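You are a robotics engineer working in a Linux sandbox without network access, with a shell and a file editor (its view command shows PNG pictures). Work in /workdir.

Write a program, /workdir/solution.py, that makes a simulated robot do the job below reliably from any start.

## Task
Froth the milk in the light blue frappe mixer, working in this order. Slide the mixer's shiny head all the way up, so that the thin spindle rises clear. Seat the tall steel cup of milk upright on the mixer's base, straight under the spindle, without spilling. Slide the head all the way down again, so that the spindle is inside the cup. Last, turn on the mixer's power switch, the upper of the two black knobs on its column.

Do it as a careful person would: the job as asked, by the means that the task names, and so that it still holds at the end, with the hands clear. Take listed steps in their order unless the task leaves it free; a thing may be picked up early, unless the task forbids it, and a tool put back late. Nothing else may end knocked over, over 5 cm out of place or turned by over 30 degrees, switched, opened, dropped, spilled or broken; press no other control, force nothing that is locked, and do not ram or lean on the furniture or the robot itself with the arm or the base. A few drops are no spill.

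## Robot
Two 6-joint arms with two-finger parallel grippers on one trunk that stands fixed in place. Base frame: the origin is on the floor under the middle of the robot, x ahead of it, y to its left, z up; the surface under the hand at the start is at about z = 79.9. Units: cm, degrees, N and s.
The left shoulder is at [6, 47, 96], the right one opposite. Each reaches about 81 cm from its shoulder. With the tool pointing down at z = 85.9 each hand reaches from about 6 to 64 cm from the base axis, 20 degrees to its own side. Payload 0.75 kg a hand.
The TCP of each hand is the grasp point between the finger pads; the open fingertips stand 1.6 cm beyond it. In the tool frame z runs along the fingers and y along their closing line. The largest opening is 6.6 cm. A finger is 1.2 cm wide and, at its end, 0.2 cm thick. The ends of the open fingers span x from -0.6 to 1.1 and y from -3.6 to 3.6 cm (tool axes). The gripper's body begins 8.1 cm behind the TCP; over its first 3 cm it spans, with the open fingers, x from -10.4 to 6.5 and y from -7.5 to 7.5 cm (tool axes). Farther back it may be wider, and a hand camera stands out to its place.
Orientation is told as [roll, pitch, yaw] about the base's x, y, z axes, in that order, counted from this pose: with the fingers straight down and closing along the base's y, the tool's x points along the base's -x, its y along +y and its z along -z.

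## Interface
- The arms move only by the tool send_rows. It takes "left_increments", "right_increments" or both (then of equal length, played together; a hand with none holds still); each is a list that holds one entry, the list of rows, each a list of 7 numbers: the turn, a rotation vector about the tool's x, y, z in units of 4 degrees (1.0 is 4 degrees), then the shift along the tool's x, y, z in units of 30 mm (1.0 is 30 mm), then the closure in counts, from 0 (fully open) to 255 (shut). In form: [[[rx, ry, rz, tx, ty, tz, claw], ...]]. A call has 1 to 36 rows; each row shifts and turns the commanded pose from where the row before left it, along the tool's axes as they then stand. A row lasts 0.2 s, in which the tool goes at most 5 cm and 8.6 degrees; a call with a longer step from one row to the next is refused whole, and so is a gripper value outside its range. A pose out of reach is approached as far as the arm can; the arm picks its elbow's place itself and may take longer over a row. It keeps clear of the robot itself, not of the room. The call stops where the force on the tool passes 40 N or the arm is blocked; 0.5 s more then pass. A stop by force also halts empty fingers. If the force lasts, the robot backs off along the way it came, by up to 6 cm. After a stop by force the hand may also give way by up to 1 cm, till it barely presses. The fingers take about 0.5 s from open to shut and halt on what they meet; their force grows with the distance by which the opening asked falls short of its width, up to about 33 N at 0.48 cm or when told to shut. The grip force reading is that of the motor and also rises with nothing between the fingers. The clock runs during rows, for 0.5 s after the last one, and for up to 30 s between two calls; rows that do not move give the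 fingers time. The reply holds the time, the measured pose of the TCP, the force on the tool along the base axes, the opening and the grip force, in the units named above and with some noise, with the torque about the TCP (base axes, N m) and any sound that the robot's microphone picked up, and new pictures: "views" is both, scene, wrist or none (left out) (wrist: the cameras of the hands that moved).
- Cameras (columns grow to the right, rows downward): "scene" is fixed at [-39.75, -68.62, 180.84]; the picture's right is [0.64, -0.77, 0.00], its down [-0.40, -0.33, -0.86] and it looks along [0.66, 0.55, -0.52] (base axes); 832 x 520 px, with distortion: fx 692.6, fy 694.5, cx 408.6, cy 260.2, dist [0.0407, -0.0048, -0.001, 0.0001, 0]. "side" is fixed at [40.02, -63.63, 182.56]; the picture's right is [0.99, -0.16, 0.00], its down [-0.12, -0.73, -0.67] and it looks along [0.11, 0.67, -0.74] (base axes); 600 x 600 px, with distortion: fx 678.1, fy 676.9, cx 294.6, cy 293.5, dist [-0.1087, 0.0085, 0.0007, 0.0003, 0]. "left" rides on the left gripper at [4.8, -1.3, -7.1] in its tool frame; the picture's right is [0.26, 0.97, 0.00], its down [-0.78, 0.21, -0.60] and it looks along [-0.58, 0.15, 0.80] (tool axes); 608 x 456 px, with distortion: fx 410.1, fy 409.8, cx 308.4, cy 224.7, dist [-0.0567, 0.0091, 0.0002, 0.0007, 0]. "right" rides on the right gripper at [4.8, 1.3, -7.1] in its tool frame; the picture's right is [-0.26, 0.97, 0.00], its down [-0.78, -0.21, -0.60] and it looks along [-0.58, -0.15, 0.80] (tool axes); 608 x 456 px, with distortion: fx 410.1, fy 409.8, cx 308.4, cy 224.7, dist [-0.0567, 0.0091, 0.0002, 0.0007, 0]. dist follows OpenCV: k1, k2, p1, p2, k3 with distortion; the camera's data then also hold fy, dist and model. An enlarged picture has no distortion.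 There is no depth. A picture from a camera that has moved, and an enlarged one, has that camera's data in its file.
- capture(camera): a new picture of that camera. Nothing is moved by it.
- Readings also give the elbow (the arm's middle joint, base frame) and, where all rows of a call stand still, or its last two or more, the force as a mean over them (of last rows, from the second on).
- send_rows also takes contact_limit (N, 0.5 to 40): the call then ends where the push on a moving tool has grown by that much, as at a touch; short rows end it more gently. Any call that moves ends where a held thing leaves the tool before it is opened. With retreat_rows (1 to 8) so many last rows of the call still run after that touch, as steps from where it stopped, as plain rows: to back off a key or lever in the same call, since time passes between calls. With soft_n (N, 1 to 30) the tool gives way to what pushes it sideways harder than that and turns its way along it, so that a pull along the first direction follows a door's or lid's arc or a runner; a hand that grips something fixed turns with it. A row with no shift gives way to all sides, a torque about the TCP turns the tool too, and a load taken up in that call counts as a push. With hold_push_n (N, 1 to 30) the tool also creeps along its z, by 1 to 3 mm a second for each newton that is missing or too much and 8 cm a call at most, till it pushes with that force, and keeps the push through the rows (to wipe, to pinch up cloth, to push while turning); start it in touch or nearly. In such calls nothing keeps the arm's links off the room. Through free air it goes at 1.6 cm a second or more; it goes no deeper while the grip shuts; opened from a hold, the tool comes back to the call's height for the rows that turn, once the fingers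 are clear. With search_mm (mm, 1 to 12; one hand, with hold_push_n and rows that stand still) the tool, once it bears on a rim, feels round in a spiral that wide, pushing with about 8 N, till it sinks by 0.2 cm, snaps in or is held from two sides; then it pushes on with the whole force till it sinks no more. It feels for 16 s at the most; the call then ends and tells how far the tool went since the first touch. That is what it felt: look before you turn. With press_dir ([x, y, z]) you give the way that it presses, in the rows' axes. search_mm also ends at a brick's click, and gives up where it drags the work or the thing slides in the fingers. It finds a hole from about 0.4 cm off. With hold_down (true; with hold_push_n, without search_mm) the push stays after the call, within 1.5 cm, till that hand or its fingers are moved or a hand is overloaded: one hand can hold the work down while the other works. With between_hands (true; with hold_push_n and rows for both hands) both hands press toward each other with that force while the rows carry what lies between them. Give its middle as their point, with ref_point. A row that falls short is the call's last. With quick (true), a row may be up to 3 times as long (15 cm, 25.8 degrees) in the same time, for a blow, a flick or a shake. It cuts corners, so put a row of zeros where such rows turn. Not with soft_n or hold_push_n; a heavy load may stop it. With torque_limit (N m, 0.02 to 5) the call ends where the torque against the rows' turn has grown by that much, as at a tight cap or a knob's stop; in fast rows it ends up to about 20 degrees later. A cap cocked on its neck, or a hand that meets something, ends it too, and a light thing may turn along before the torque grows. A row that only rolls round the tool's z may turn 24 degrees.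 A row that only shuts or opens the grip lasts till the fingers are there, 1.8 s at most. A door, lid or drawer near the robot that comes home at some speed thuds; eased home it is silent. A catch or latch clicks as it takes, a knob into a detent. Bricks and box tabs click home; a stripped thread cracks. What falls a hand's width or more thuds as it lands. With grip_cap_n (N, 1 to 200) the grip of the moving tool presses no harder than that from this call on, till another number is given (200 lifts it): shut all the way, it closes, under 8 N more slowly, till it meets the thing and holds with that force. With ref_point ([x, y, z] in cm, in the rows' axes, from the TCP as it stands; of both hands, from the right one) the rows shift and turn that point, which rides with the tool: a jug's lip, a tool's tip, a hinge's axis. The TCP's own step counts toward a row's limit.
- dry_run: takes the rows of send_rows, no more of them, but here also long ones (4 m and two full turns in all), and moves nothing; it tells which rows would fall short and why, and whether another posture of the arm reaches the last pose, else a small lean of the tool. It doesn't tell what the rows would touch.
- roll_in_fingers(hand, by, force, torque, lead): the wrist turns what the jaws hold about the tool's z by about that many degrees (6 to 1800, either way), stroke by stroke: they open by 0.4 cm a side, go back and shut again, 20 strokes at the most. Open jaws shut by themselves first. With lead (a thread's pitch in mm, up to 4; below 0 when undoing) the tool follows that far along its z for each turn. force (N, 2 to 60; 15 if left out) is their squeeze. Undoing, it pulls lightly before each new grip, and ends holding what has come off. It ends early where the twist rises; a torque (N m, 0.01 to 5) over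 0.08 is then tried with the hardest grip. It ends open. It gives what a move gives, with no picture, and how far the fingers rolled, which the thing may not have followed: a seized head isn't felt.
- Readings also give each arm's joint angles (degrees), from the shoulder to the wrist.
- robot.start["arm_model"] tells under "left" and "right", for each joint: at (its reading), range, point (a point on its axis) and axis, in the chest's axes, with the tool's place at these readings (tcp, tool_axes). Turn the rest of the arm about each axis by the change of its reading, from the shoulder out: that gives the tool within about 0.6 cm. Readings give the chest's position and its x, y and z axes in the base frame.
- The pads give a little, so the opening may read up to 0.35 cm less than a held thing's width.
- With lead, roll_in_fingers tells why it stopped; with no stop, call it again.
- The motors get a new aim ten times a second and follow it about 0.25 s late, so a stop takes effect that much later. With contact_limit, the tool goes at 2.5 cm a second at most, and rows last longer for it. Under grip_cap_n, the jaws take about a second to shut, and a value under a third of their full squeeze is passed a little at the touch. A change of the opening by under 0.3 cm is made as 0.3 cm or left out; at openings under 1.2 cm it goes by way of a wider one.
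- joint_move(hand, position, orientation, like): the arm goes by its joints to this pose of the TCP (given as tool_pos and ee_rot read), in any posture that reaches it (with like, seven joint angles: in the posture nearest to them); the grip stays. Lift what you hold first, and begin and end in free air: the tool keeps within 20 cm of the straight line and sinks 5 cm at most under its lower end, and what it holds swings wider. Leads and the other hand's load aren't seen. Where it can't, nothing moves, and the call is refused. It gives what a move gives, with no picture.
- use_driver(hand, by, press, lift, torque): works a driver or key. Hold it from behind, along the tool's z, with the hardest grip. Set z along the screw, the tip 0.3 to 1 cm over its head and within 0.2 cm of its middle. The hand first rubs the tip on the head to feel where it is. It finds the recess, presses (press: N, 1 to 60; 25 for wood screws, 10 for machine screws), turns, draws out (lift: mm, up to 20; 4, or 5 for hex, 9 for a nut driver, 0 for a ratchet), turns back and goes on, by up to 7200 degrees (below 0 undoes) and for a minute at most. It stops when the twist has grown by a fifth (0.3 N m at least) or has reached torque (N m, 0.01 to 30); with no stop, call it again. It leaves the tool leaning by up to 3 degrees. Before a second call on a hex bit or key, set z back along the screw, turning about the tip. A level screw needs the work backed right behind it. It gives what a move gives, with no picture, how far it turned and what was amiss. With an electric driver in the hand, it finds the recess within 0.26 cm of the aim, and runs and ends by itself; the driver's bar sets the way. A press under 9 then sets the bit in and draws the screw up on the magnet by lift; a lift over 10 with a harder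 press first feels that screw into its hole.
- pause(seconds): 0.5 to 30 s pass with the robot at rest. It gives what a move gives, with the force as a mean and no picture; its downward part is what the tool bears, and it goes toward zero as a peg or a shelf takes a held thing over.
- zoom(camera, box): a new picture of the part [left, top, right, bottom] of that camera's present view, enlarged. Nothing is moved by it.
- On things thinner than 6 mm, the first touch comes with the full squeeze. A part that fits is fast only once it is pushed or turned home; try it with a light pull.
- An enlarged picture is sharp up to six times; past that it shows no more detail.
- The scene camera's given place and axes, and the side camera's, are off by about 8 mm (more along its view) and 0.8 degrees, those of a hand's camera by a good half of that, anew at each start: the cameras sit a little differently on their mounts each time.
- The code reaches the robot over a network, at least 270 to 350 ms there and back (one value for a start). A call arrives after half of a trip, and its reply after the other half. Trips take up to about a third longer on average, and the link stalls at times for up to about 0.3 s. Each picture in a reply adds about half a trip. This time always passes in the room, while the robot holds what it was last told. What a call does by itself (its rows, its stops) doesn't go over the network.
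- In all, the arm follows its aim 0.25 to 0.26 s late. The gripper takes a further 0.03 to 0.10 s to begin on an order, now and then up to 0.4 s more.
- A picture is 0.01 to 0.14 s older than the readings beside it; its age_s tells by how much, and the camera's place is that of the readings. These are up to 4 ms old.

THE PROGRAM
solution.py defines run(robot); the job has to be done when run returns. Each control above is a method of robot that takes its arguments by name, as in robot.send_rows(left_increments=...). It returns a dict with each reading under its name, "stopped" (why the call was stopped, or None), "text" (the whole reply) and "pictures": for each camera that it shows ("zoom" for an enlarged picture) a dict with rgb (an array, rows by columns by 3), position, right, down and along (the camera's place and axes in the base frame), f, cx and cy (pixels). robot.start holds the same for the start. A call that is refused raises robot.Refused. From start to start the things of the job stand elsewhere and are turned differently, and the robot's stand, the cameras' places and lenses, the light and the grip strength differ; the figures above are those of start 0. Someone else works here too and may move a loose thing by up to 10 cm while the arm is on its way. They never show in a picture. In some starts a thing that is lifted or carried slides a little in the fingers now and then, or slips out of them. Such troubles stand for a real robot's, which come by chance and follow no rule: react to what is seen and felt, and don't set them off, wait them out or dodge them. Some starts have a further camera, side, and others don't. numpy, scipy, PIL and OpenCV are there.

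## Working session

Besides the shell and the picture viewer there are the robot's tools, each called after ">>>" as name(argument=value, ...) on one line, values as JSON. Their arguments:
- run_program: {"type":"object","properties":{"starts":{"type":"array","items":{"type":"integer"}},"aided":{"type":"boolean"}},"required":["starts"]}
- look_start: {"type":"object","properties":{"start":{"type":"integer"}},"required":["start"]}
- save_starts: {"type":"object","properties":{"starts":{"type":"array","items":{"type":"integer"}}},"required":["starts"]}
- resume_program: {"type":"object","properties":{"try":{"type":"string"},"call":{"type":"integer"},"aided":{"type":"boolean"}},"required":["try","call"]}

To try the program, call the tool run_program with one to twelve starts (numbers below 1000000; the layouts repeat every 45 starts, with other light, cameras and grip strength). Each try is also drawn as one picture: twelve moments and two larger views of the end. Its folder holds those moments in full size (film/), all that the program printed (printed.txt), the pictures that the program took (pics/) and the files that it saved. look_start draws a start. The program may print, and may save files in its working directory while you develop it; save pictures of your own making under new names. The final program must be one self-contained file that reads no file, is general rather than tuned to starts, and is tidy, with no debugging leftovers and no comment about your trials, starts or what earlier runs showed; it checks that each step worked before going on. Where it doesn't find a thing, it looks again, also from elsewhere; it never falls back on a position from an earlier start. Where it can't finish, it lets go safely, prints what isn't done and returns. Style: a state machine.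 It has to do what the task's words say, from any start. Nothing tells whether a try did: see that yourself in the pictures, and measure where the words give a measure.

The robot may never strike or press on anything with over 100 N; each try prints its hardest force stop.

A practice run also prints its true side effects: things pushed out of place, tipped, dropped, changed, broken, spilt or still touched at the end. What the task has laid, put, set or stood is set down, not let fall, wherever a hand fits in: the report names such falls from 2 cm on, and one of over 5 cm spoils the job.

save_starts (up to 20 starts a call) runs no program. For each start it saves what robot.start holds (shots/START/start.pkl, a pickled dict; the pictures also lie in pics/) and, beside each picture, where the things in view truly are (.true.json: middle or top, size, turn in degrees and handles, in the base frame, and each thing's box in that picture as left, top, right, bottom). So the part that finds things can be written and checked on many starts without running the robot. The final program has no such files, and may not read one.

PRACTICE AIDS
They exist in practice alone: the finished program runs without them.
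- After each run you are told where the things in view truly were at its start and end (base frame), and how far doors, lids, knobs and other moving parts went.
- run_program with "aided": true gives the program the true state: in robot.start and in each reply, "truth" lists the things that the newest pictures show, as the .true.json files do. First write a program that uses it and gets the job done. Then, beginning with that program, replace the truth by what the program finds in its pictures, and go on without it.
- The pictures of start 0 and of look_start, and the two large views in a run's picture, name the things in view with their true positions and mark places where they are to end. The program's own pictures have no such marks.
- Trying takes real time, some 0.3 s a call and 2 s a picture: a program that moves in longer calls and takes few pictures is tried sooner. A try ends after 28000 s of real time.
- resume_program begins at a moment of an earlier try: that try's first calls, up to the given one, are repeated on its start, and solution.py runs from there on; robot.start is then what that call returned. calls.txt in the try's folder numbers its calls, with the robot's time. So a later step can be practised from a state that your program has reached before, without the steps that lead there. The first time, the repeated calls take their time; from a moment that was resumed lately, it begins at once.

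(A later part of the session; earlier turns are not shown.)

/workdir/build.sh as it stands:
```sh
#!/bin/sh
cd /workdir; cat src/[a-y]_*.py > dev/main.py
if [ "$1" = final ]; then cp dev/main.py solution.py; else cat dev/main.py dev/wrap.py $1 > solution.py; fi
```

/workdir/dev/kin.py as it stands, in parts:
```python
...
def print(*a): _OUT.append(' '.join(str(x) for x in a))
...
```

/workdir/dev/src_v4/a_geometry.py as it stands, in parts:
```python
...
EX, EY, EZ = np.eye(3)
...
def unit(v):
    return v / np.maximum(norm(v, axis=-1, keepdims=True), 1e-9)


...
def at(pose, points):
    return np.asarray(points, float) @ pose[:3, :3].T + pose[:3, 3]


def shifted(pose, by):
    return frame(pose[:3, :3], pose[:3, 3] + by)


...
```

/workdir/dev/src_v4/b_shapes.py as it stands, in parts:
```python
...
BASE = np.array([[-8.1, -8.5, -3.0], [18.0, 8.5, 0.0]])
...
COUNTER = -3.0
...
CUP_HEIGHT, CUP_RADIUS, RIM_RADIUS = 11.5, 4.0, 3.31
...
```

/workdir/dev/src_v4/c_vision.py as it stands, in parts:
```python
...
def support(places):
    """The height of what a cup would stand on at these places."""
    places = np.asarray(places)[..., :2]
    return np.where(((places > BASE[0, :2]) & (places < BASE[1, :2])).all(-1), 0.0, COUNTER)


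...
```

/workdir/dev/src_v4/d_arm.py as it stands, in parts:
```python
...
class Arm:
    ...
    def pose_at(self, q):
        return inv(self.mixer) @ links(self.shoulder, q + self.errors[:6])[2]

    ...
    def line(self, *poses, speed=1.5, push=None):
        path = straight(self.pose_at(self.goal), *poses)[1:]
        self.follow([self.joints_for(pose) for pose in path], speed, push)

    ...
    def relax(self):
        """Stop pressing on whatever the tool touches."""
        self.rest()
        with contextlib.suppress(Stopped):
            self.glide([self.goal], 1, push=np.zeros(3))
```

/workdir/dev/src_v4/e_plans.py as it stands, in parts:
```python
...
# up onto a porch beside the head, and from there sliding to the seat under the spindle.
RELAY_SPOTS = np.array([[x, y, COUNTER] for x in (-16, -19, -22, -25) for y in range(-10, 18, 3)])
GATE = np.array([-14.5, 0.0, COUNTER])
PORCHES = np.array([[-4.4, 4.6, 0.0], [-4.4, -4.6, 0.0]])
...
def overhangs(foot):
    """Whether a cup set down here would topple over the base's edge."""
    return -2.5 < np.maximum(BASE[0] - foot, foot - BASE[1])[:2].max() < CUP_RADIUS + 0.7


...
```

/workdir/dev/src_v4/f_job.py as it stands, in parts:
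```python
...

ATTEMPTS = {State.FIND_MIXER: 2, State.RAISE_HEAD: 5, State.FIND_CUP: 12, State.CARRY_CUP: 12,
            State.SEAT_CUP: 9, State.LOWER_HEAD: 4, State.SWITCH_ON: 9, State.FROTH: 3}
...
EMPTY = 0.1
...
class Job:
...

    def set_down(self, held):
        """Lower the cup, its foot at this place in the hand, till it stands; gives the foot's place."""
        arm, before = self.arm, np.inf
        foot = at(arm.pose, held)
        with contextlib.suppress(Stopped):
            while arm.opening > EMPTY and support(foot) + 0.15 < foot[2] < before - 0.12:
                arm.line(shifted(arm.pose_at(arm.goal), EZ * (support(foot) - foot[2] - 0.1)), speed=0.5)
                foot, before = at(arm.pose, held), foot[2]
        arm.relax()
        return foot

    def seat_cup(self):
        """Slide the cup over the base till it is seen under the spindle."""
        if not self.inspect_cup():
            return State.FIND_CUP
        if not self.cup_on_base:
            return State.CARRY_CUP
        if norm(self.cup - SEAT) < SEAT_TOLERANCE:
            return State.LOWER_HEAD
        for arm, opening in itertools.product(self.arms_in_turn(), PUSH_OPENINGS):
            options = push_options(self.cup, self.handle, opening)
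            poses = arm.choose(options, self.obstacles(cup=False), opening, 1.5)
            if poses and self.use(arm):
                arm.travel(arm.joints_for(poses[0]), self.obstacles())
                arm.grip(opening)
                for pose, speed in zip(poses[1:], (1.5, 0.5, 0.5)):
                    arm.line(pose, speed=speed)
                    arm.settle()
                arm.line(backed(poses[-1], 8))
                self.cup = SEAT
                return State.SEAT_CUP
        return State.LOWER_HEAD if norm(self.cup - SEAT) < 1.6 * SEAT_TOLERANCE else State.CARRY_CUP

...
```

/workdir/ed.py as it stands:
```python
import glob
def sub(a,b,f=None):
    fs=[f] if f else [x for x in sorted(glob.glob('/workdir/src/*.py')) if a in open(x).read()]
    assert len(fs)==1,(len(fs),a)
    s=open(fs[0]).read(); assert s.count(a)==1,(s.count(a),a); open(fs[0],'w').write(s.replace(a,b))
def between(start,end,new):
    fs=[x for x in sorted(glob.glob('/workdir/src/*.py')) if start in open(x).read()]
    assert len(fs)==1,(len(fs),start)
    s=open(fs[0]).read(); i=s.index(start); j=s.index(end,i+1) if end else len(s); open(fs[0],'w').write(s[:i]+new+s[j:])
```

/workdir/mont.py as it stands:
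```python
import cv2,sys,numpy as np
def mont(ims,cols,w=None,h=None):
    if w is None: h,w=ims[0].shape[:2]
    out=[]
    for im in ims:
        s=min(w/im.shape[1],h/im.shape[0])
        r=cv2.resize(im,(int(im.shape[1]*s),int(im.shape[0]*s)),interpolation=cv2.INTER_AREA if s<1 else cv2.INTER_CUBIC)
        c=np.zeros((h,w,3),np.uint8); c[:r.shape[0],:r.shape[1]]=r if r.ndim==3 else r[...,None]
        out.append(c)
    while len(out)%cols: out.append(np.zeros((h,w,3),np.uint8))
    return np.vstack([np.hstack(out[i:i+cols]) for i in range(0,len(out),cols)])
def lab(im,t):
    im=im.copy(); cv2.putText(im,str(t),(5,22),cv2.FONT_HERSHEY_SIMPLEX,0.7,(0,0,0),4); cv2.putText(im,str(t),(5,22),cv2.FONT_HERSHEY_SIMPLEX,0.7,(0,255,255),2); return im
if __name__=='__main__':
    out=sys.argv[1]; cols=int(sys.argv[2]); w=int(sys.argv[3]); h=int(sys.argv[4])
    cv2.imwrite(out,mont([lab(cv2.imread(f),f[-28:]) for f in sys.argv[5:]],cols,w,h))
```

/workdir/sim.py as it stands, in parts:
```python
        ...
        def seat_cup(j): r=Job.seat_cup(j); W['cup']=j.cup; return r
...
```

```bash
cd /workdir && ls runs/056_start2061/pics/*.png | xargs -n1 basename | tr '\n' ' '; ls runs/056_start2061/film; sed -n 50,95p runs/056_start2061/calls.txt | tr '\n' ';'
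```

```text
000_left.png 000_right.png 000_scene.png 000_side.png 001_left.png 002_right.png 003_scene.png 004_side.png 006_right.png 009_right.png 011_right.png 014_right.png 038_right.png 039_zoom.png 040_zoom.png 044_left.png 047_left.png 049_left.png 052_left.png 055_left.png 060_left.png 064_left.png 066_left.png 075_left.png 081_left.png 085_left.png 087_left.png 090_left.png 093_left.png 103_left.png 106_left.png 108_left.png 110_left.png 111_zoom.png 112_zoom.png 113_zoom.png 115_zoom.png 116_zoom.png 117_zoom.png 118_zoom.png 119_zoom.png 121_left.png 124_left.png 126_left.png 128_left.png 131_left.png 134_right.png 00_0s.png
01_16s.png
02_28s.png
03_47s.png
04_64s.png
05_82s.png
06_93s.png
07_116s.png
08_134s.png
09_159s.png
10_177s.png
11_199s.png
50 95.2 s capture;51 97.3 s send_rows;52 97.6 s capture;53 99.7 s send_rows;54 101.3 s send_rows;55 102.9 s send_rows;56 106.5 s send_rows;57 109.8 s send_rows;58 111.4 s send_rows;59 111.7 s capture;60 115.7 s send_rows;61 117.3 s send_rows;62 119.5 s send_rows;63 121.1 s send_rows;64 121.4 s capture;65 124.7 s send_rows;66 126.3 s send_rows;67 126.7 s capture;68 128.7 s send_rows;69 129.0 s capture;70 133.9 s send_rows;71 134.2 s capture;72 136.3 s send_rows;73 137.9 s send_rows;74 138.2 s capture;75 141.6 s send_rows;76 143.6 s send_rows;77 145.2 s send_rows;78 146.8 s send_rows;79 150.4 s send_rows;80 153.8 s send_rows;81 156.3 s send_rows;82 156.6 s capture;83 159.2 s send_rows;84 159.5 s capture;85 162.3 s send_rows;86 162.6 s capture;87 165.1 s send_rows;88 165.4 s capture;89 166.1 s zoom;90 167.1 s zoom;91 167.7 s zoom;92 168.3 s zoom;93 168.9 s zoom;94 169.8 s zoom;95 170.5 s zoom;
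```

View /workdir/runs/056_start2061/film.png

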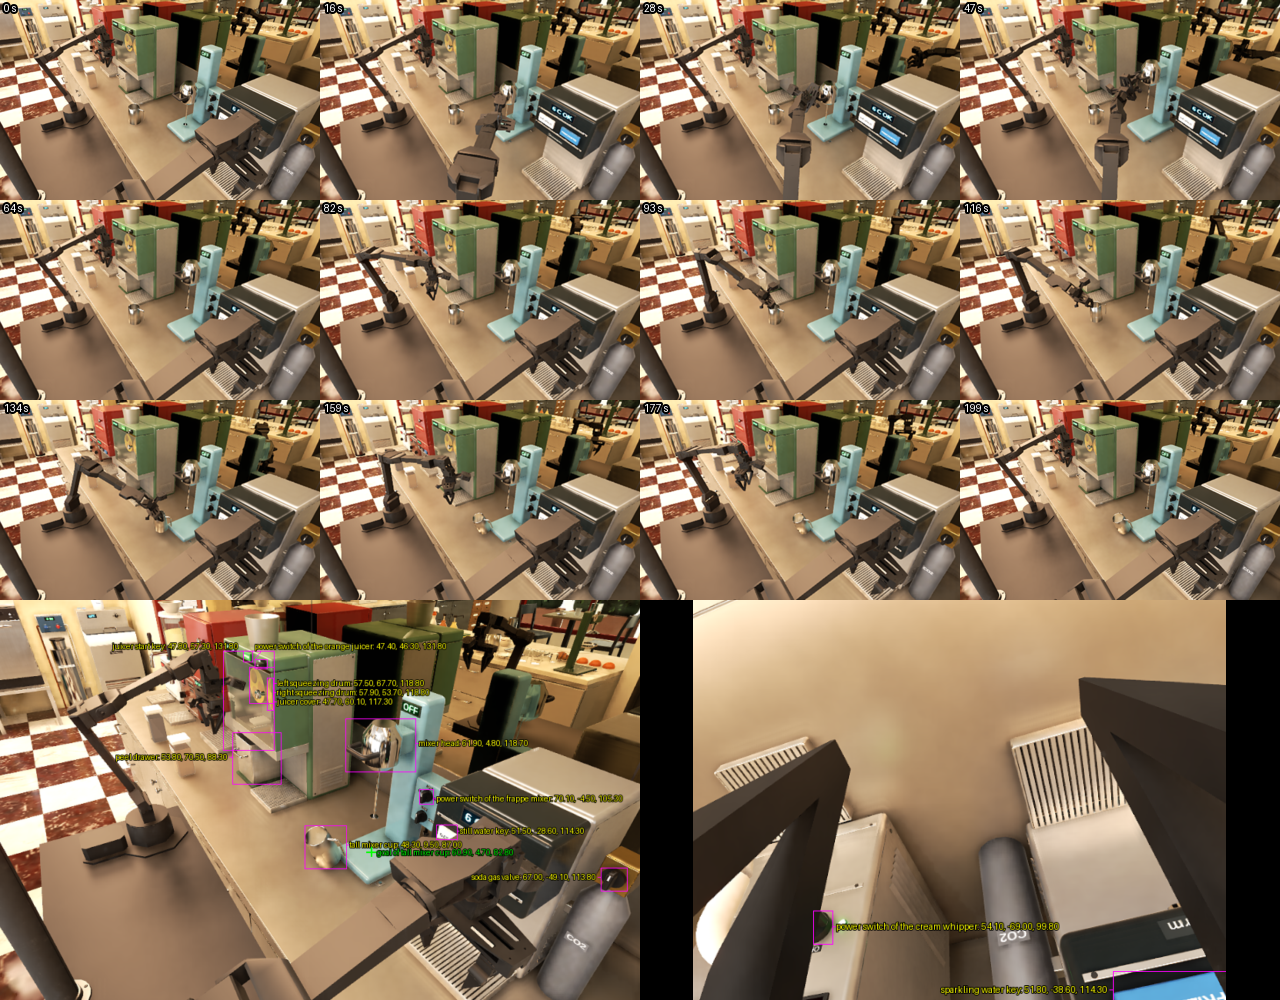

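```bash
cd /workdir && cd runs/056_start2061/pics && python3 - <<'E'
import sys; sys.path.insert(0,'/workdir')
from mont import *
import glob
ns='064 066 081 085 087 090 093 103 106 112 117 121'.split()
cv2.imwrite('/workdir/v/c.png',mont([lab(cv2.resize(cv2.imread(glob.glob(n+'_*.png')[0]),(340,255),interpolation=cv2.INTER_AREA),n) for n in ns],4,340,255))
E
cd /workdir; cat dev/wrap.py | head -120; cat cr.sh
```

```text
# ---- development wrapper
import pickle, sys, traceback
np.set_printoptions(suppress=True, linewidth=250, precision=2)
_OUT, _LOG, _S = [], [], {}
def note(*a): _OUT.append(' '.join(str(x) for x in a))
def _chain():
    f, out = sys._getframe(2), []
    while f:
        if f.f_code.co_name not in ('run', 'inner', 'send', 'follow', 'glide', '<module>') and isinstance(f.f_locals.get('self'), (Job, Arm)): out.append(f.f_code.co_name)
        f = f.f_back
    return '<'.join(out[:2])
def _truth(r):
    T = {t['name']: t for t in r.get('truth') or []}; out = ''
    if 'M' not in _S and all(k in T for k in ('mixer cup stand', 'mixer head', 'power switch of the frappe mixer')):
        d = np.array(T['power switch of the frappe mixer']['pivot']) - T['mixer head']['handles'][0]
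        _S['M'] = frame(turn(EZ, bearing(d) - bearing([18.7, -9.5])), T['mixer cup stand']['top'])
    if 'tall mixer cup' in T and 'M' in _S:
        c = T['tall mixer cup']; out += ' C%s t%s h%d' % (at(inv(_S['M']), np.array(c['centre']) + 1.65 * heading(c.get('yaw', 0)) - 5.75 * EZ).round(1), c.get('tilt'), wrap(c.get('yaw', 0) + 180 - bearing(_S['M'][:, 0])))
    if 'mixer head' in T: out += ' H%.1f' % (12 - T['mixer head']['now'])
    if 'power switch of the frappe mixer' in T: out += ' K%s' % T['power switch of the frappe mixer']['now']
    return out
def _wrap(owner, name, after):
    old = getattr(owner, name) if owner else globals()[name]
    def inner(*a, **k):
        r = old(*a, **k); after(r, *a); return r
    setattr(owner, name, inner) if owner else globals().__setitem__(name, inner)
def _sent(a):
    r = a.reply; tag = _chain()
    _LOG.append(dict(tag=tag, side=a.side, q=a.measured, goal=a.goal, cmd=solve_joints(a.shoulder, a.command), sense=a.sense, r={k: v for k, v in r.items() if k != 'pictures'}))
    if a.mixer is None: return
    note('%5.1f' % r['t'], a.side[0], tag, a.pose[:3, 3].round(1), 'e', (a.pose - a.pose_at(a.goal))[:3, 3].round(1), 'F', a.read('contact_force').round().astype(int), 'w', a.opening, 'q', a.measured.round().astype(int), _truth(r), (r['stopped'] or '')[:150])
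_send = Arm.send
def inner(self, *a, **k):
    try: _send(self, *a, **k)
    finally: _sent(self)
Arm.send = inner
def _looked(v, a, s):
    _S['n'] = _S.get('n', 0) + 1
    note('  look', _S['n'], a.side[0], len(a.sightings), 'dq', a.errors[:6].round(1), 'off', (v.pose @ inv(a.mount) - a.pose)[:3, 3].round(2))
    _LOG.append(dict(tag='view', n=_S['n'], side=a.side, pose=v.pose, pic=a.reply['pictures'][a.side], mount=a.finger_mount, w=a.opening, q=a.measured, screens=s))
_wrap(Arm, 'look', _looked)
_wrap(None, 'find_cups', lambda r, *a: note('  cups', *['%.2f %s' % x for x in r]))
_wrap(None, 'handle_votes', lambda r, *a: note('  handle', HANDLE_ANGLES[r.argmax()], '%.1f' % r.max()))
_wrap(None, 'rim_drop', lambda r, v, p, f: note('  held %.2f %.2f' % r))
_wrap(None, 'head_lift', lambda r, *a: note('  lift %.2f %.2f' % r))
_wrap(None, 'knob_angle', lambda r, *a: note('  knob %d %d' % r))
for _s in list(State)[:-1]: _wrap(Job, _s.name.lower(), lambda r, j, _s=_s: note('==', _s.name, '->', r.name))
def body(job): job.run()
def run(robot):
    note(_truth(robot.start)); job = Job(robot)
    try: body(job)
    except Exception: print(traceback.format_exc()[-700:])
    finally:
        print([v for v in job.visits.values()], 'stops', sum(1 for e in _LOG if e.get('r', {}).get('stopped')))
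        open('out.txt', 'w').write('\n'.join(' '.join(l.split()).replace('[ ', '[') for l in _OUT) + '\n'); pickle.dump(_LOG, open('log.pkl', 'wb'))
#!/bin/sh
# compact carry log of a dev run: cr.sh 050_start58
grep -E "^==|held|^[0-9.]+ . (grip<carry|line<bring|line<set_down|relax<set_down)" runs/$1/out.txt | grep -vE "_HEAD ->|SWITCH_ON ->|FROTH|FIND_MIXER" | sed -E 's/ K0.0//; s/ H1[12].[0-9]//; s/<(carry|bring)_cup//; s/<set_down/_d/; s/ F \[[^]]*\]//; s/ q \[[^]]*\]//; s/ e \[[^ ]* [^ ]* ([^]]*)\]/ e\1/; s/^[0-9.]+ //; s/; the commanded.*//' | tr '\n' '~' | sed 's/~held/ |/g' | tr '~' '\n'
```

View /workdir/v/c.png

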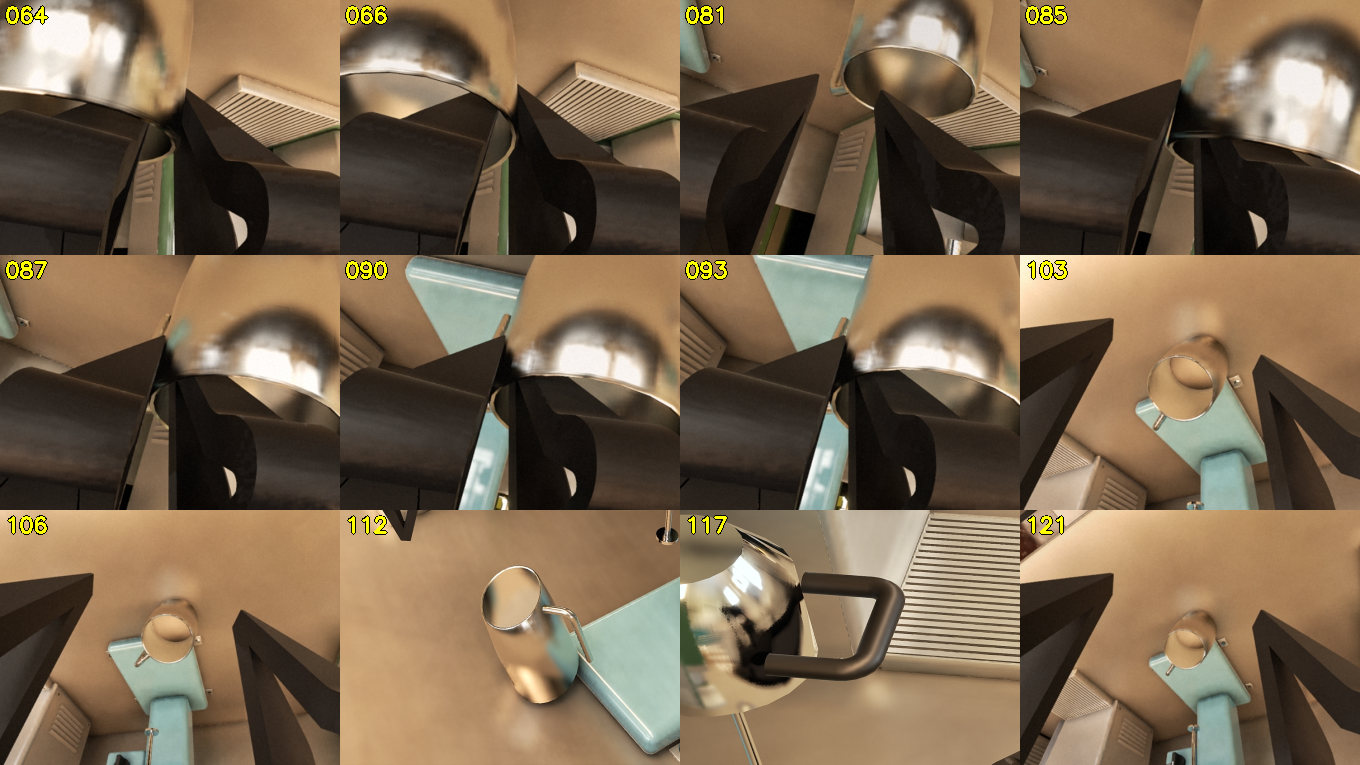

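```bash
cd /workdir && cat > dev/probe.py <<'E'
def run(robot):
    s = robot.start
    print(s["t"], s["stopped"], s["left_tool_pos"], s["left_ee_rot"], s["left_grip_width"], s["left_contact_force"])
    r = robot.capture(camera="side")
    print([{k: t[k] for k in ("centre", "yaw", "tilt") if k in t} for t in r["truth"] if t["name"] == "tall mixer cup"])
E
cp dev/probe.py solution.py
```

```text
(no output)
```

>>> resume_program(try="056_start2061", call=73, aided=true)

```text
start 2061: the program ran to its end; ended at 138 s after 1 calls; force stops 0; side effects: mixer cup is still touched; picture: runs/057_start2061/film.png
truly, at the start (base frame, cm): mixer head middle [61.9, 4.8, 106.7], slid to 12.0 (shut 0.0, open 12.0); tall mixer cup middle [39.3, 27.5, 85.5], turned 125.0 degrees; mixer cup stand top [60.9, 4.7, 82.8], turned -88.0 degrees; power switch of the frappe mixer middle [70.1, -4.5, 105.3], turned to 0.0 degrees (shut 0.0, open 90.0); juicer cover middle [47.7, 60.1, 117.3], turned to 0.0 degrees (shut 0.0, open 95.0); sparkling water key middle [51.8, -38.6, 114.3], slid to -0.0 (shut 0.0, open 0.4); power switch of the orange juicer middle [47.4, 46.3, 131.8], turned to 90.0 degrees (shut 0.0, open 90.0); juicer start key middle [47.8, 57.3, 131.8], slid to -0.0 (shut 0.0, open 0.4); still water key middle [51.5, -28.6, 114.3], slid to -0.0 (shut 0.0, open 0.4); right squeezing drum middle [57.9, 53.7, 118.8], turned to -0.0 degrees (shut 0.0, open 360.0); left squeezing drum middle [57.5, 67.7, 118.8], turned to -0.0 degrees (shut 0.0, open 360.0); power switch of the cream whipper middle [54.1, -69.0, 99.8], turned to 90.0 degrees (shut 0.0, open 90.0); soda gas valve middle [67.0, -49.1, 113.8], turned to 0.0 degrees (shut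 0.0, open 180.0); peel drawer middle [53.8, 70.5, 88.3], slid to 0.0 (shut 0.0, open 11.0); cream well lid middle [62.7, -75.3, 121.3], turned to -0.0 degrees (shut 0.0, open 88.0); cream key middle [55.2, -82.0, 108.3], slid to -0.0 (shut 0.0, open 0.4)
truly, at the end (base frame, cm): mixer head middle [61.9, 4.8, 118.7], slid to 0.0 (shut 0.0, open 12.0); tall mixer cup middle [48.6, 10.4, 90.3], turned 129.0 degrees; mixer cup stand top [60.9, 4.7, 82.8], turned -88.0 degrees; power switch of the frappe mixer middle [70.1, -4.5, 105.3], turned to 0.0 degrees (shut 0.0, open 90.0); mixer spindle middle [60.9, 4.7, 102.7], turned to 0.0 degrees (shut 0.0, open 360.0); sparkling water key middle [51.8, -38.6, 114.3], slid to -0.0 (shut 0.0, open 0.4); mixer speed knob middle [70.1, -4.0, 98.3], turned to 0.0 degrees (shut 0.0, open 90.0); still water key middle [51.5, -28.6, 114.3], slid to -0.0 (shut 0.0, open 0.4); power switch of the cream whipper middle [54.1, -69.0, 99.8], turned to 90.0 degrees (shut 0.0, open 90.0); soda gas valve middle [67.0, -49.1, 113.8], turned to 0.0 degrees (shut 0.0, open 180.0); cream well lid middle [62.7, -75.3, 121.3], turned to -0.0 degrees (shut 0.0, open 88.0); cream key middle [55.2, -82.0, 108.3], slid to -0.0 (shut 0.0, open 0.4); top tool drawer middle [39.5, 36.1, 60.6], slid to 0.0 (shut 0.0, open 52.0)
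truly, parts that move: mixer head slides from 0 (shut) to 120 (open) mm: 120 at the start, -0 to 120 on the way, 0 at the end; power switch of the frappe mixer turns from 0 (shut) to 90 (open) degrees: 0 at the start, 0 to 0 on the way, 0 at the end; juicer cover turns from 0 (shut) to 95 (open) degrees: 0 at the start, 0 to 0 on the way, 0 at the end; sparkling water key slides from 0 (shut) to 4 (open) mm: -0 at the start, -0 to -0 on the way, -0 at the end; power switch of the orange juicer turns from 0 (shut) to 90 (open) degrees: 90 at the start, 90 to 90 on the way, 90 at the end; juicer start key slides from 0 (shut) to 4 (open) mm: -0 at the start, -0 to -0 on the way, -0 at the end; still water key slides from 0 (shut) to 4 (open) mm: -0 at the start, -0 to -0 on the way, -0 at the end; right squeezing drum turns from 0 (shut) to 360 (open) degrees: -0 at the start, -0 to -0 on the way, -0 at the end
137.9 None [45.98, 8.03, 94.45] [-7.8, -36.0, -5.9] 0.36 [0.8, -1.6, -12.2]
[{'centre': [48.6, 10.4, 90.3], 'yaw': 129.0, 'tilt': 13}]
```

>>> resume_program(try="056_start2061", call=75, aided=true)

```text
start 2061: the program ran to its end; ended at 142 s after 1 calls; force stops 0; side effects: mixer cup is still touched; picture: runs/058_start2061/film.png
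truly, at the start (base frame, cm): mixer head middle [61.9, 4.8, 106.7], slid to 12.0 (shut 0.0, open 12.0); tall mixer cup middle [39.3, 27.5, 85.5], turned 125.0 degrees; mixer cup stand top [60.9, 4.7, 82.8], turned -88.0 degrees; power switch of the frappe mixer middle [70.1, -4.5, 105.3], turned to 0.0 degrees (shut 0.0, open 90.0); juicer cover middle [47.7, 60.1, 117.3], turned to 0.0 degrees (shut 0.0, open 95.0); sparkling water key middle [51.8, -38.6, 114.3], slid to -0.0 (shut 0.0, open 0.4); power switch of the orange juicer middle [47.4, 46.3, 131.8], turned to 90.0 degrees (shut 0.0, open 90.0); juicer start key middle [47.8, 57.3, 131.8], slid to -0.0 (shut 0.0, open 0.4); still water key middle [51.5, -28.6, 114.3], slid to -0.0 (shut 0.0, open 0.4); right squeezing drum middle [57.9, 53.7, 118.8], turned to -0.0 degrees (shut 0.0, open 360.0); left squeezing drum middle [57.5, 67.7, 118.8], turned to -0.0 degrees (shut 0.0, open 360.0); power switch of the cream whipper middle [54.1, -69.0, 99.8], turned to 90.0 degrees (shut 0.0, open 90.0); soda gas valve middle [67.0, -49.1, 113.8], turned to 0.0 degrees (shut 0.0, open 180.0); peel drawer middle [53.8, 70.5, 88.3], slid to 0.0 (shut 0.0, open 11.0); cream well lid middle [62.7, -75.3, 121.3], turned to -0.0 degrees (shut 0.0, open 88.0); cream key middle [55.2, -82.0, 108.3], slid to -0.0 (shut 0.0, open 0.4)
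truly, at the end (base frame, cm): mixer head middle [61.9, 4.8, 118.7], slid to 0.0 (shut 0.0, open 12.0); tall mixer cup middle [48.9, 10.2, 87.7], turned 128.0 degrees; mixer cup stand top [60.9, 4.7, 82.8], turned -88.0 degrees; power switch of the frappe mixer middle [70.1, -4.5, 105.3], turned to 0.0 degrees (shut 0.0, open 90.0); mixer spindle middle [60.9, 4.7, 102.7], turned to 0.0 degrees (shut 0.0, open 360.0); sparkling water key middle [51.8, -38.6, 114.3], slid to -0.0 (shut 0.0, open 0.4); mixer speed knob middle [70.1, -4.0, 98.3], turned to 0.0 degrees (shut 0.0, open 90.0); still water key middle [51.5, -28.6, 114.3], slid to -0.0 (shut 0.0, open 0.4); power switch of the cream whipper middle [54.1, -69.0, 99.8], turned to 90.0 degrees (shut 0.0, open 90.0); soda gas valve middle [67.0, -49.1, 113.8], turned to 0.0 degrees (shut 0.0, open 180.0); top tool drawer middle [39.5, 36.1, 60.6], slid to 0.0 (shut 0.0, open 52.0); cream well lid middle [62.7, -75.3, 121.3], turned to -0.0 degrees (shut 0.0, open 88.0); cream key middle [55.2, -82.0, 108.3], slid to -0.0 (shut 0.0, open 0.4)
truly, parts that move: mixer head slides from 0 (shut) to 120 (open) mm: 120 at the start, 0 to 120 on the way, 0 at the end; power switch of the frappe mixer turns from 0 (shut) to 90 (open) degrees: 0 at the start, 0 to 0 on the way, 0 at the end; juicer cover turns from 0 (shut) to 95 (open) degrees: 0 at the start, 0 to 0 on the way, 0 at the end; sparkling water key slides from 0 (shut) to 4 (open) mm: -0 at the start, -0 to -0 on the way, -0 at the end; power switch of the orange juicer turns from 0 (shut) to 90 (open) degrees: 90 at the start, 90 to 90 on the way, 90 at the end; juicer start key slides from 0 (shut) to 4 (open) mm: -0 at the start, -0 to -0 on the way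, -0 at the end; still water key slides from 0 (shut) to 4 (open) mm: -0 at the start, -0 to -0 on the way, -0 at the end; right squeezing drum turns from 0 (shut) to 360 (open) degrees: -0 at the start, -0 to -0 on the way, -0 at the end
141.6 None [46.19, 7.88, 91.8] [-9.1, -37.4, -5.0] 0.34 [-0.7, -3.4, 8.2]
[{'centre': [48.9, 10.2, 87.7], 'yaw': 128.0, 'tilt': 15}]
```

>>> resume_program(try="056_start2061", call=77, aided=true)

```text
start 2061: the program ran to its end; ended at 146 s after 1 calls; force stops 0; side effects: mixer cup is still touched; picture: runs/059_start2061/film.png
truly, at the start (base frame, cm): mixer head middle [61.9, 4.8, 106.7], slid to 12.0 (shut 0.0, open 12.0); tall mixer cup middle [39.3, 27.5, 85.5], turned 125.0 degrees; mixer cup stand top [60.9, 4.7, 82.8], turned -88.0 degrees; power switch of the frappe mixer middle [70.1, -4.5, 105.3], turned to 0.0 degrees (shut 0.0, open 90.0); juicer cover middle [47.7, 60.1, 117.3], turned to 0.0 degrees (shut 0.0, open 95.0); sparkling water key middle [51.8, -38.6, 114.3], slid to -0.0 (shut 0.0, open 0.4); power switch of the orange juicer middle [47.4, 46.3, 131.8], turned to 90.0 degrees (shut 0.0, open 90.0); juicer start key middle [47.8, 57.3, 131.8], slid to -0.0 (shut 0.0, open 0.4); still water key middle [51.5, -28.6, 114.3], slid to -0.0 (shut 0.0, open 0.4); right squeezing drum middle [57.9, 53.7, 118.8], turned to -0.0 degrees (shut 0.0, open 360.0); left squeezing drum middle [57.5, 67.7, 118.8], turned to -0.0 degrees (shut 0.0, open 360.0); power switch of the cream whipper middle [54.1, -69.0, 99.8], turned to 90.0 degrees (shut 0.0, open 90.0); soda gas valve middle [67.0, -49.1, 113.8], turned to 0.0 degrees (shut 0.0, open 180.0); peel drawer middle [53.8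, 70.5, 88.3], slid to 0.0 (shut 0.0, open 11.0); cream well lid middle [62.7, -75.3, 121.3], turned to -0.0 degrees (shut 0.0, open 88.0); cream key middle [55.2, -82.0, 108.3], slid to -0.0 (shut 0.0, open 0.4)
truly, at the end (base frame, cm): mixer head middle [61.9, 4.8, 118.7], slid to 0.0 (shut 0.0, open 12.0); tall mixer cup middle [49.1, 9.9, 87.7], turned 128.0 degrees; mixer cup stand top [60.9, 4.7, 82.8], turned -88.0 degrees; power switch of the frappe mixer middle [70.1, -4.5, 105.3], turned to 0.0 degrees (shut 0.0, open 90.0); mixer spindle middle [60.9, 4.7, 102.7], turned to 0.0 degrees (shut 0.0, open 360.0); sparkling water key middle [51.8, -38.6, 114.3], slid to -0.0 (shut 0.0, open 0.4); mixer speed knob middle [70.1, -4.0, 98.3], turned to 0.0 degrees (shut 0.0, open 90.0); still water key middle [51.5, -28.6, 114.3], slid to -0.0 (shut 0.0, open 0.4); power switch of the cream whipper middle [54.1, -69.0, 99.8], turned to 90.0 degrees (shut 0.0, open 90.0); soda gas valve middle [67.0, -49.1, 113.8], turned to 0.0 degrees (shut 0.0, open 180.0); top tool drawer middle [39.5, 36.1, 60.6], slid to 0.0 (shut 0.0, open 52.0); cream well lid middle [62.7, -75.3, 121.3], turned to -0.0 degrees (shut 0.0, open 88.0); cream key middle [55.2, -82.0, 108.3], slid to -0.0 (shut 0.0, open 0.4)
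truly, parts that move: mixer head slides from 0 (shut) to 120 (open) mm: 120 at the start, 0 to 120 on the way, 0 at the end; power switch of the frappe mixer turns from 0 (shut) to 90 (open) degrees: 0 at the start, 0 to 0 on the way, 0 at the end; juicer cover turns from 0 (shut) to 95 (open) degrees: 0 at the start, 0 to 0 on the way, 0 at the end; sparkling water key slides from 0 (shut) to 4 (open) mm: -0 at the start, -0 to -0 on the way, -0 at the end; power switch of the orange juicer turns from 0 (shut) to 90 (open) degrees: 90 at the start, 90 to 90 on the way, 90 at the end; juicer start key slides from 0 (shut) to 4 (open) mm: -0 at the start, -0 to -0 on the way, -0 at the end; still water key slides from 0 (shut) to 4 (open) mm: -0 at the start, -0 to -0 on the way, -0 at the end; right squeezing drum turns from 0 (shut) to 360 (open) degrees: -0 at the start, -0 to -0 on the way, -0 at the end
145.2 None [46.17, 7.63, 91.7] [-9.5, -37.9, -5.1] 0.32 [1.4, -2.8, -0.1]
[{'centre': [49.1, 9.9, 87.7], 'yaw': 128.0, 'tilt': 17}]
```

```bash
cd /workdir && cp dev/final_v4.py solution.py
```

```text
(no output)
```

```bash
cd /workdir && python3 - <<'E'
from ed import *
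sub('for x in (-16, -19, -22, -25)','for x in (-17, -19, -22, -25)')
sub('GATE = np.array([-14.5, 0.0, COUNTER])','GATE = np.array([-16.5, 0.0, COUNTER])')
sub('''    """Whether a cup set down here would topple over the base's edge."""
    return -2.5 < np.maximum(BASE[0] - foot, foot - BASE[1])[:2].max() < CUP_RADIUS + 0.7
''','''    """Whether a cup set down here, perhaps hanging askew, might land on the base's edge."""
    return -2.5 < np.maximum(BASE[0] - foot, foot - BASE[1])[:2].max() < CUP_RADIUS + 4
''')
between('    def set_down(self, held):','    def seat_cup(self):','''    def set_down(self, held):
        """Stand the cup, its foot at this place in the hand, on its support; gives the foot's place."""
        arm = self.arm
        foot = self.lower_cup(held)
        for _ in range(2):
            off_base = (foot - np.clip(foot, *BASE)) * [1, 1, 0]
            caught_on_edge = foot[2] > COUNTER + 0.6 and 0 < norm(off_base) < CUP_RADIUS + 6
            if caught_on_edge and arm.opening > EMPTY:
                with contextlib.suppress(Stopped):
                    arm.line(shifted(arm.pose, 3 * unit(off_base) + 0.5 * EZ), speed=0.5)
                foot = self.lower_cup(held)
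        arm.relax()
        return foot

    def lower_cup(self, held):
        """Lower the cup till it is down or sinks no more; gives its foot's place."""
        arm, before = self.arm, np.inf
        foot = at(arm.pose, held)
        with contextlib.suppress(Stopped):
            while arm.opening > EMPTY and support(foot) + 0.15 < foot[2] < before - 0.12:
                arm.line(shifted(arm.pose_at(arm.goal), EZ * (support(foot) - foot[2] - 0.1)), speed=0.5)
                foot, before = at(arm.pose, held), foot[2]
        return at(arm.pose, held)

''')
sub('State.CARRY_CUP: 12,','State.CARRY_CUP: 18,')
E
./build.sh && python3 sim.py "list(range(45))" | tail -1; for d in runs/050_* runs/051_*; do echo $d; ./cr.sh $(basename $d) | cut -c1-120 | head -14; done
```

```text
45 of 45
runs/050_start2022
== FIND_CUP -> CARRY_CUP
l grip [-9.1 23.1 13.2] e0.4 w 2.8 C[-4.9 18.1 -3. ] t0 h-69
l grip [-1.9 20.1 7.1] e0.3 w 0.64 C[-3.8 17.5 -2.8] t2 h-54 | 0.57 0.05
l line [-2.2 20.3 8.5] e0.2 w 0.57 C[-3.8 17.8 -1.5] t4 h-53 | 0.63 0.05
l line [-10.9 16.7 8.6] e0.3 w 0.56 C[-12.8 14.6 -1.5] t4 h-61 | 0.65 0.05
l line [-21.6 5.7 8.2] e-0.1 w 0.56 C[-24.1 4.2 -1.8] t4 h-75 | 0.63 0.05
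l line_d [-21.6 5.6 7.4] e0.3 w 0.56 C[-24.1 4.1 -2.6] t4 h-75
l line_d [-21.5 5.5 7.3] e0.6 w 0.56 C[-24. 4.1 -2.6] t4 h-75
l relax_d [-21.5 5.5 7.3] e0. w 0.56 C[-24. 4.1 -2.6] t4 h-75
l grip [-21.4 5.6 7.3] e0.  w 2.76 C[-23.7 3.9 -3. ] t0 h-75
== CARRY_CUP -> CARRY_CUP
r grip [-28.8 -1.5 13.3] e0.  w 2.8 C[-23.8 3.9 -3. ] t0 h-75
r grip [-26.3 6.4 7.7] e0.1 w 0.83 C[-23.5 4.6 -3. ] t2 h-65 | 0.55 0.25
r line [-26.5 6.4 8.8] e-0.2 w 0.41 C[-22.6 6. -1.6] t17 h-49 | 0.72 0.65
runs/050_start390
== FIND_CUP -> CARRY_CUP
l grip [-18.6 29.8 13.7] e0.1 w 2.79 C[-11. 28.4 -3. ] t0 h-145
l grip [-10.1 31.8 8.4] e0.3 w 0.76 C[-10.1 28.6 -3. ] t1 h-131 | 0.63 -0.55
l line [-10.2 32. 9.7] e-0.1 w 0.71 C[-10. 28.9 -2. ] t3 h-130 | 0.56 -0.65
l line [-22.5 16.3 9.8] e0.1 w 0.69 C[-24.1 13.7 -1.8] t4 h-168 | 0.57 -0.65
l line_d [-22.4 16.2 8.8] e0.5 w 0.69 C[-23.9 13.7 -2.8] t4 h-168
l line_d [-22.3 16.2 8.7] e0.8 w 0.69 C[-23.9 13.6 -3. ] t4 h-168
l relax_d [-22.2 16.2 8.8] e0.  w 0.69 C[-23.7 13.6 -2.8] t4 h-167
l grip [-22.3 16.2 8.8] e0.  w 2.79 C[-23.4 13.5 -3. ] t0 h-167
== CARRY_CUP -> CARRY_CUP
r grip [-26.3 7.4 13.2] e0.1 w 2.79 C[-23.5 13.6 -3. ] t0 h-167
r grip [-20. 12.5 7.5] e0.3 w 0.78 C[-22.6 14. -3. ] t1 h-179 | 0.64 -0.05
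r line [-20.1 12.2 8.6] e-0.1 w 0.71 C[-22.4 13.8 -2.1] t5 h178 | 0.64 -0.05
r line [-11.8 -3.7 8.7] e-0.  w 0.71 C[-13.4 -1.3 -2. ] t6 h160 | 0.62 0.25
runs/050_start58
== FIND_CUP -> CARRY_CUP
r grip [-21.5 19.3 13.1] e-0.2 w 2.79 C[-17.6 25.6 -3. ] t0 h-159
r grip [-14.6 23.9 7.9] e0.3 w 0.65 C[-17. 26.2 -2.8] t3 h-167 | 0.66 0.15
r line [-14.7 23.7 8.4] e-0.8 w 0.4 C[-16.7 26.6 -2.3] t8 h-175 | 0.71 0.55
r line [-12.6 -3.7 9.8] e0.2 w 0.37 C[-12.9 -0.1 -1.1] t11 h157 | 0.72 0.50
r line [-12.4 -4.8 12.2] e0.2 w 0.37 C[-12.8 -1.2 1.2] t11 h156 | 0.70 0.60
r line [-3.2 -7.7 12.4] e0.7 w 0.37 C[-2.6 -4.2 1.5] t12 h142 | 0.70 0.70
r line_d [-3.2 -7.8 11.5] e0.2 w 0.37 C[-2.6 -4.2 0.5] t12 h142
r relax_d [-3.2 -7.8 11.5] e-0. w 0.37 C[-2.6 -4.2 0.5] t12 h142
r grip [-3.2 -7.8 11.5] e0. w 2.76 C[-2.2 -4.4 0.4] t6 h135
== CARRY_CUP -> SEAT_CUP
== SEAT_CUP -> SEAT_CUP
== SEAT_CUP -> LOWER_HEAD
runs/051_start40
== FIND_CUP -> CARRY_CUP
```

```bash
cd /workdir && ls && wc -l src/*.py solution.py && cat build.sh && cat cr.sh
```

```text
an1.py
an10.py
an11.py
an12.py
an13.py
an14.py
an2.py
an20.py
an3.py
an4.py
an5.py
an6.py
an7.py
an8.py
an9.py
build.sh
chk.py
cr.sh
cv.py
dev
e1.py
e2.py
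e3.py
ed.py
ends.py
hc.py
kf.py
kn.py
kn2.py
kn3.py
kn4.py
kn5.py
kn6.py
kn7.py
kn8.py
kv.py
mont.py
mv.py
o.sh
off.py
off2.py
off3.py
off4.py
p.sh
pc.py
pics
rel.py
runs
shots
sim.py
sl.py
sm.py
solution.py
src
st.py
st2.py
stands.py
start0
summ.py
t1.py
t2.py
t3.py
t4.py
t5.py
tri.py
v
vw.py
    94 src/a_geometry.py
   104 src/b_shapes.py
   338 src/c_vision.py
   372 src/d_arm.py
   186 src/e_plans.py
   476 src/f_job.py
  1626 solution.py
  3196 total
#!/bin/sh
cd /workdir; cat src/[a-y]_*.py > dev/main.py
if [ "$1" = final ]; then cp dev/main.py solution.py; else cat dev/main.py dev/wrap.py $1 > solution.py; fi
#!/bin/sh
# compact carry log of a dev run: cr.sh 050_start58
grep -E "^==|held|^[0-9.]+ . (grip<carry|line<bring|line<set_down|relax<set_down)" runs/$1/out.txt | grep -vE "_HEAD ->|SWITCH_ON ->|FROTH|FIND_MIXER" | sed -E 's/ K0.0//; s/ H1[12].[0-9]//; s/<(carry|bring)_cup//; s/<set_down/_d/; s/ F \[[^]]*\]//; s/ q \[[^]]*\]//; s/ e \[[^ ]* [^ ]* ([^]]*)\]/ e\1/; s/^[0-9.]+ //; s/; the commanded.*//' | tr '\n' '~' | sed 's/~held/ |/g' | tr '~' '\n'
```

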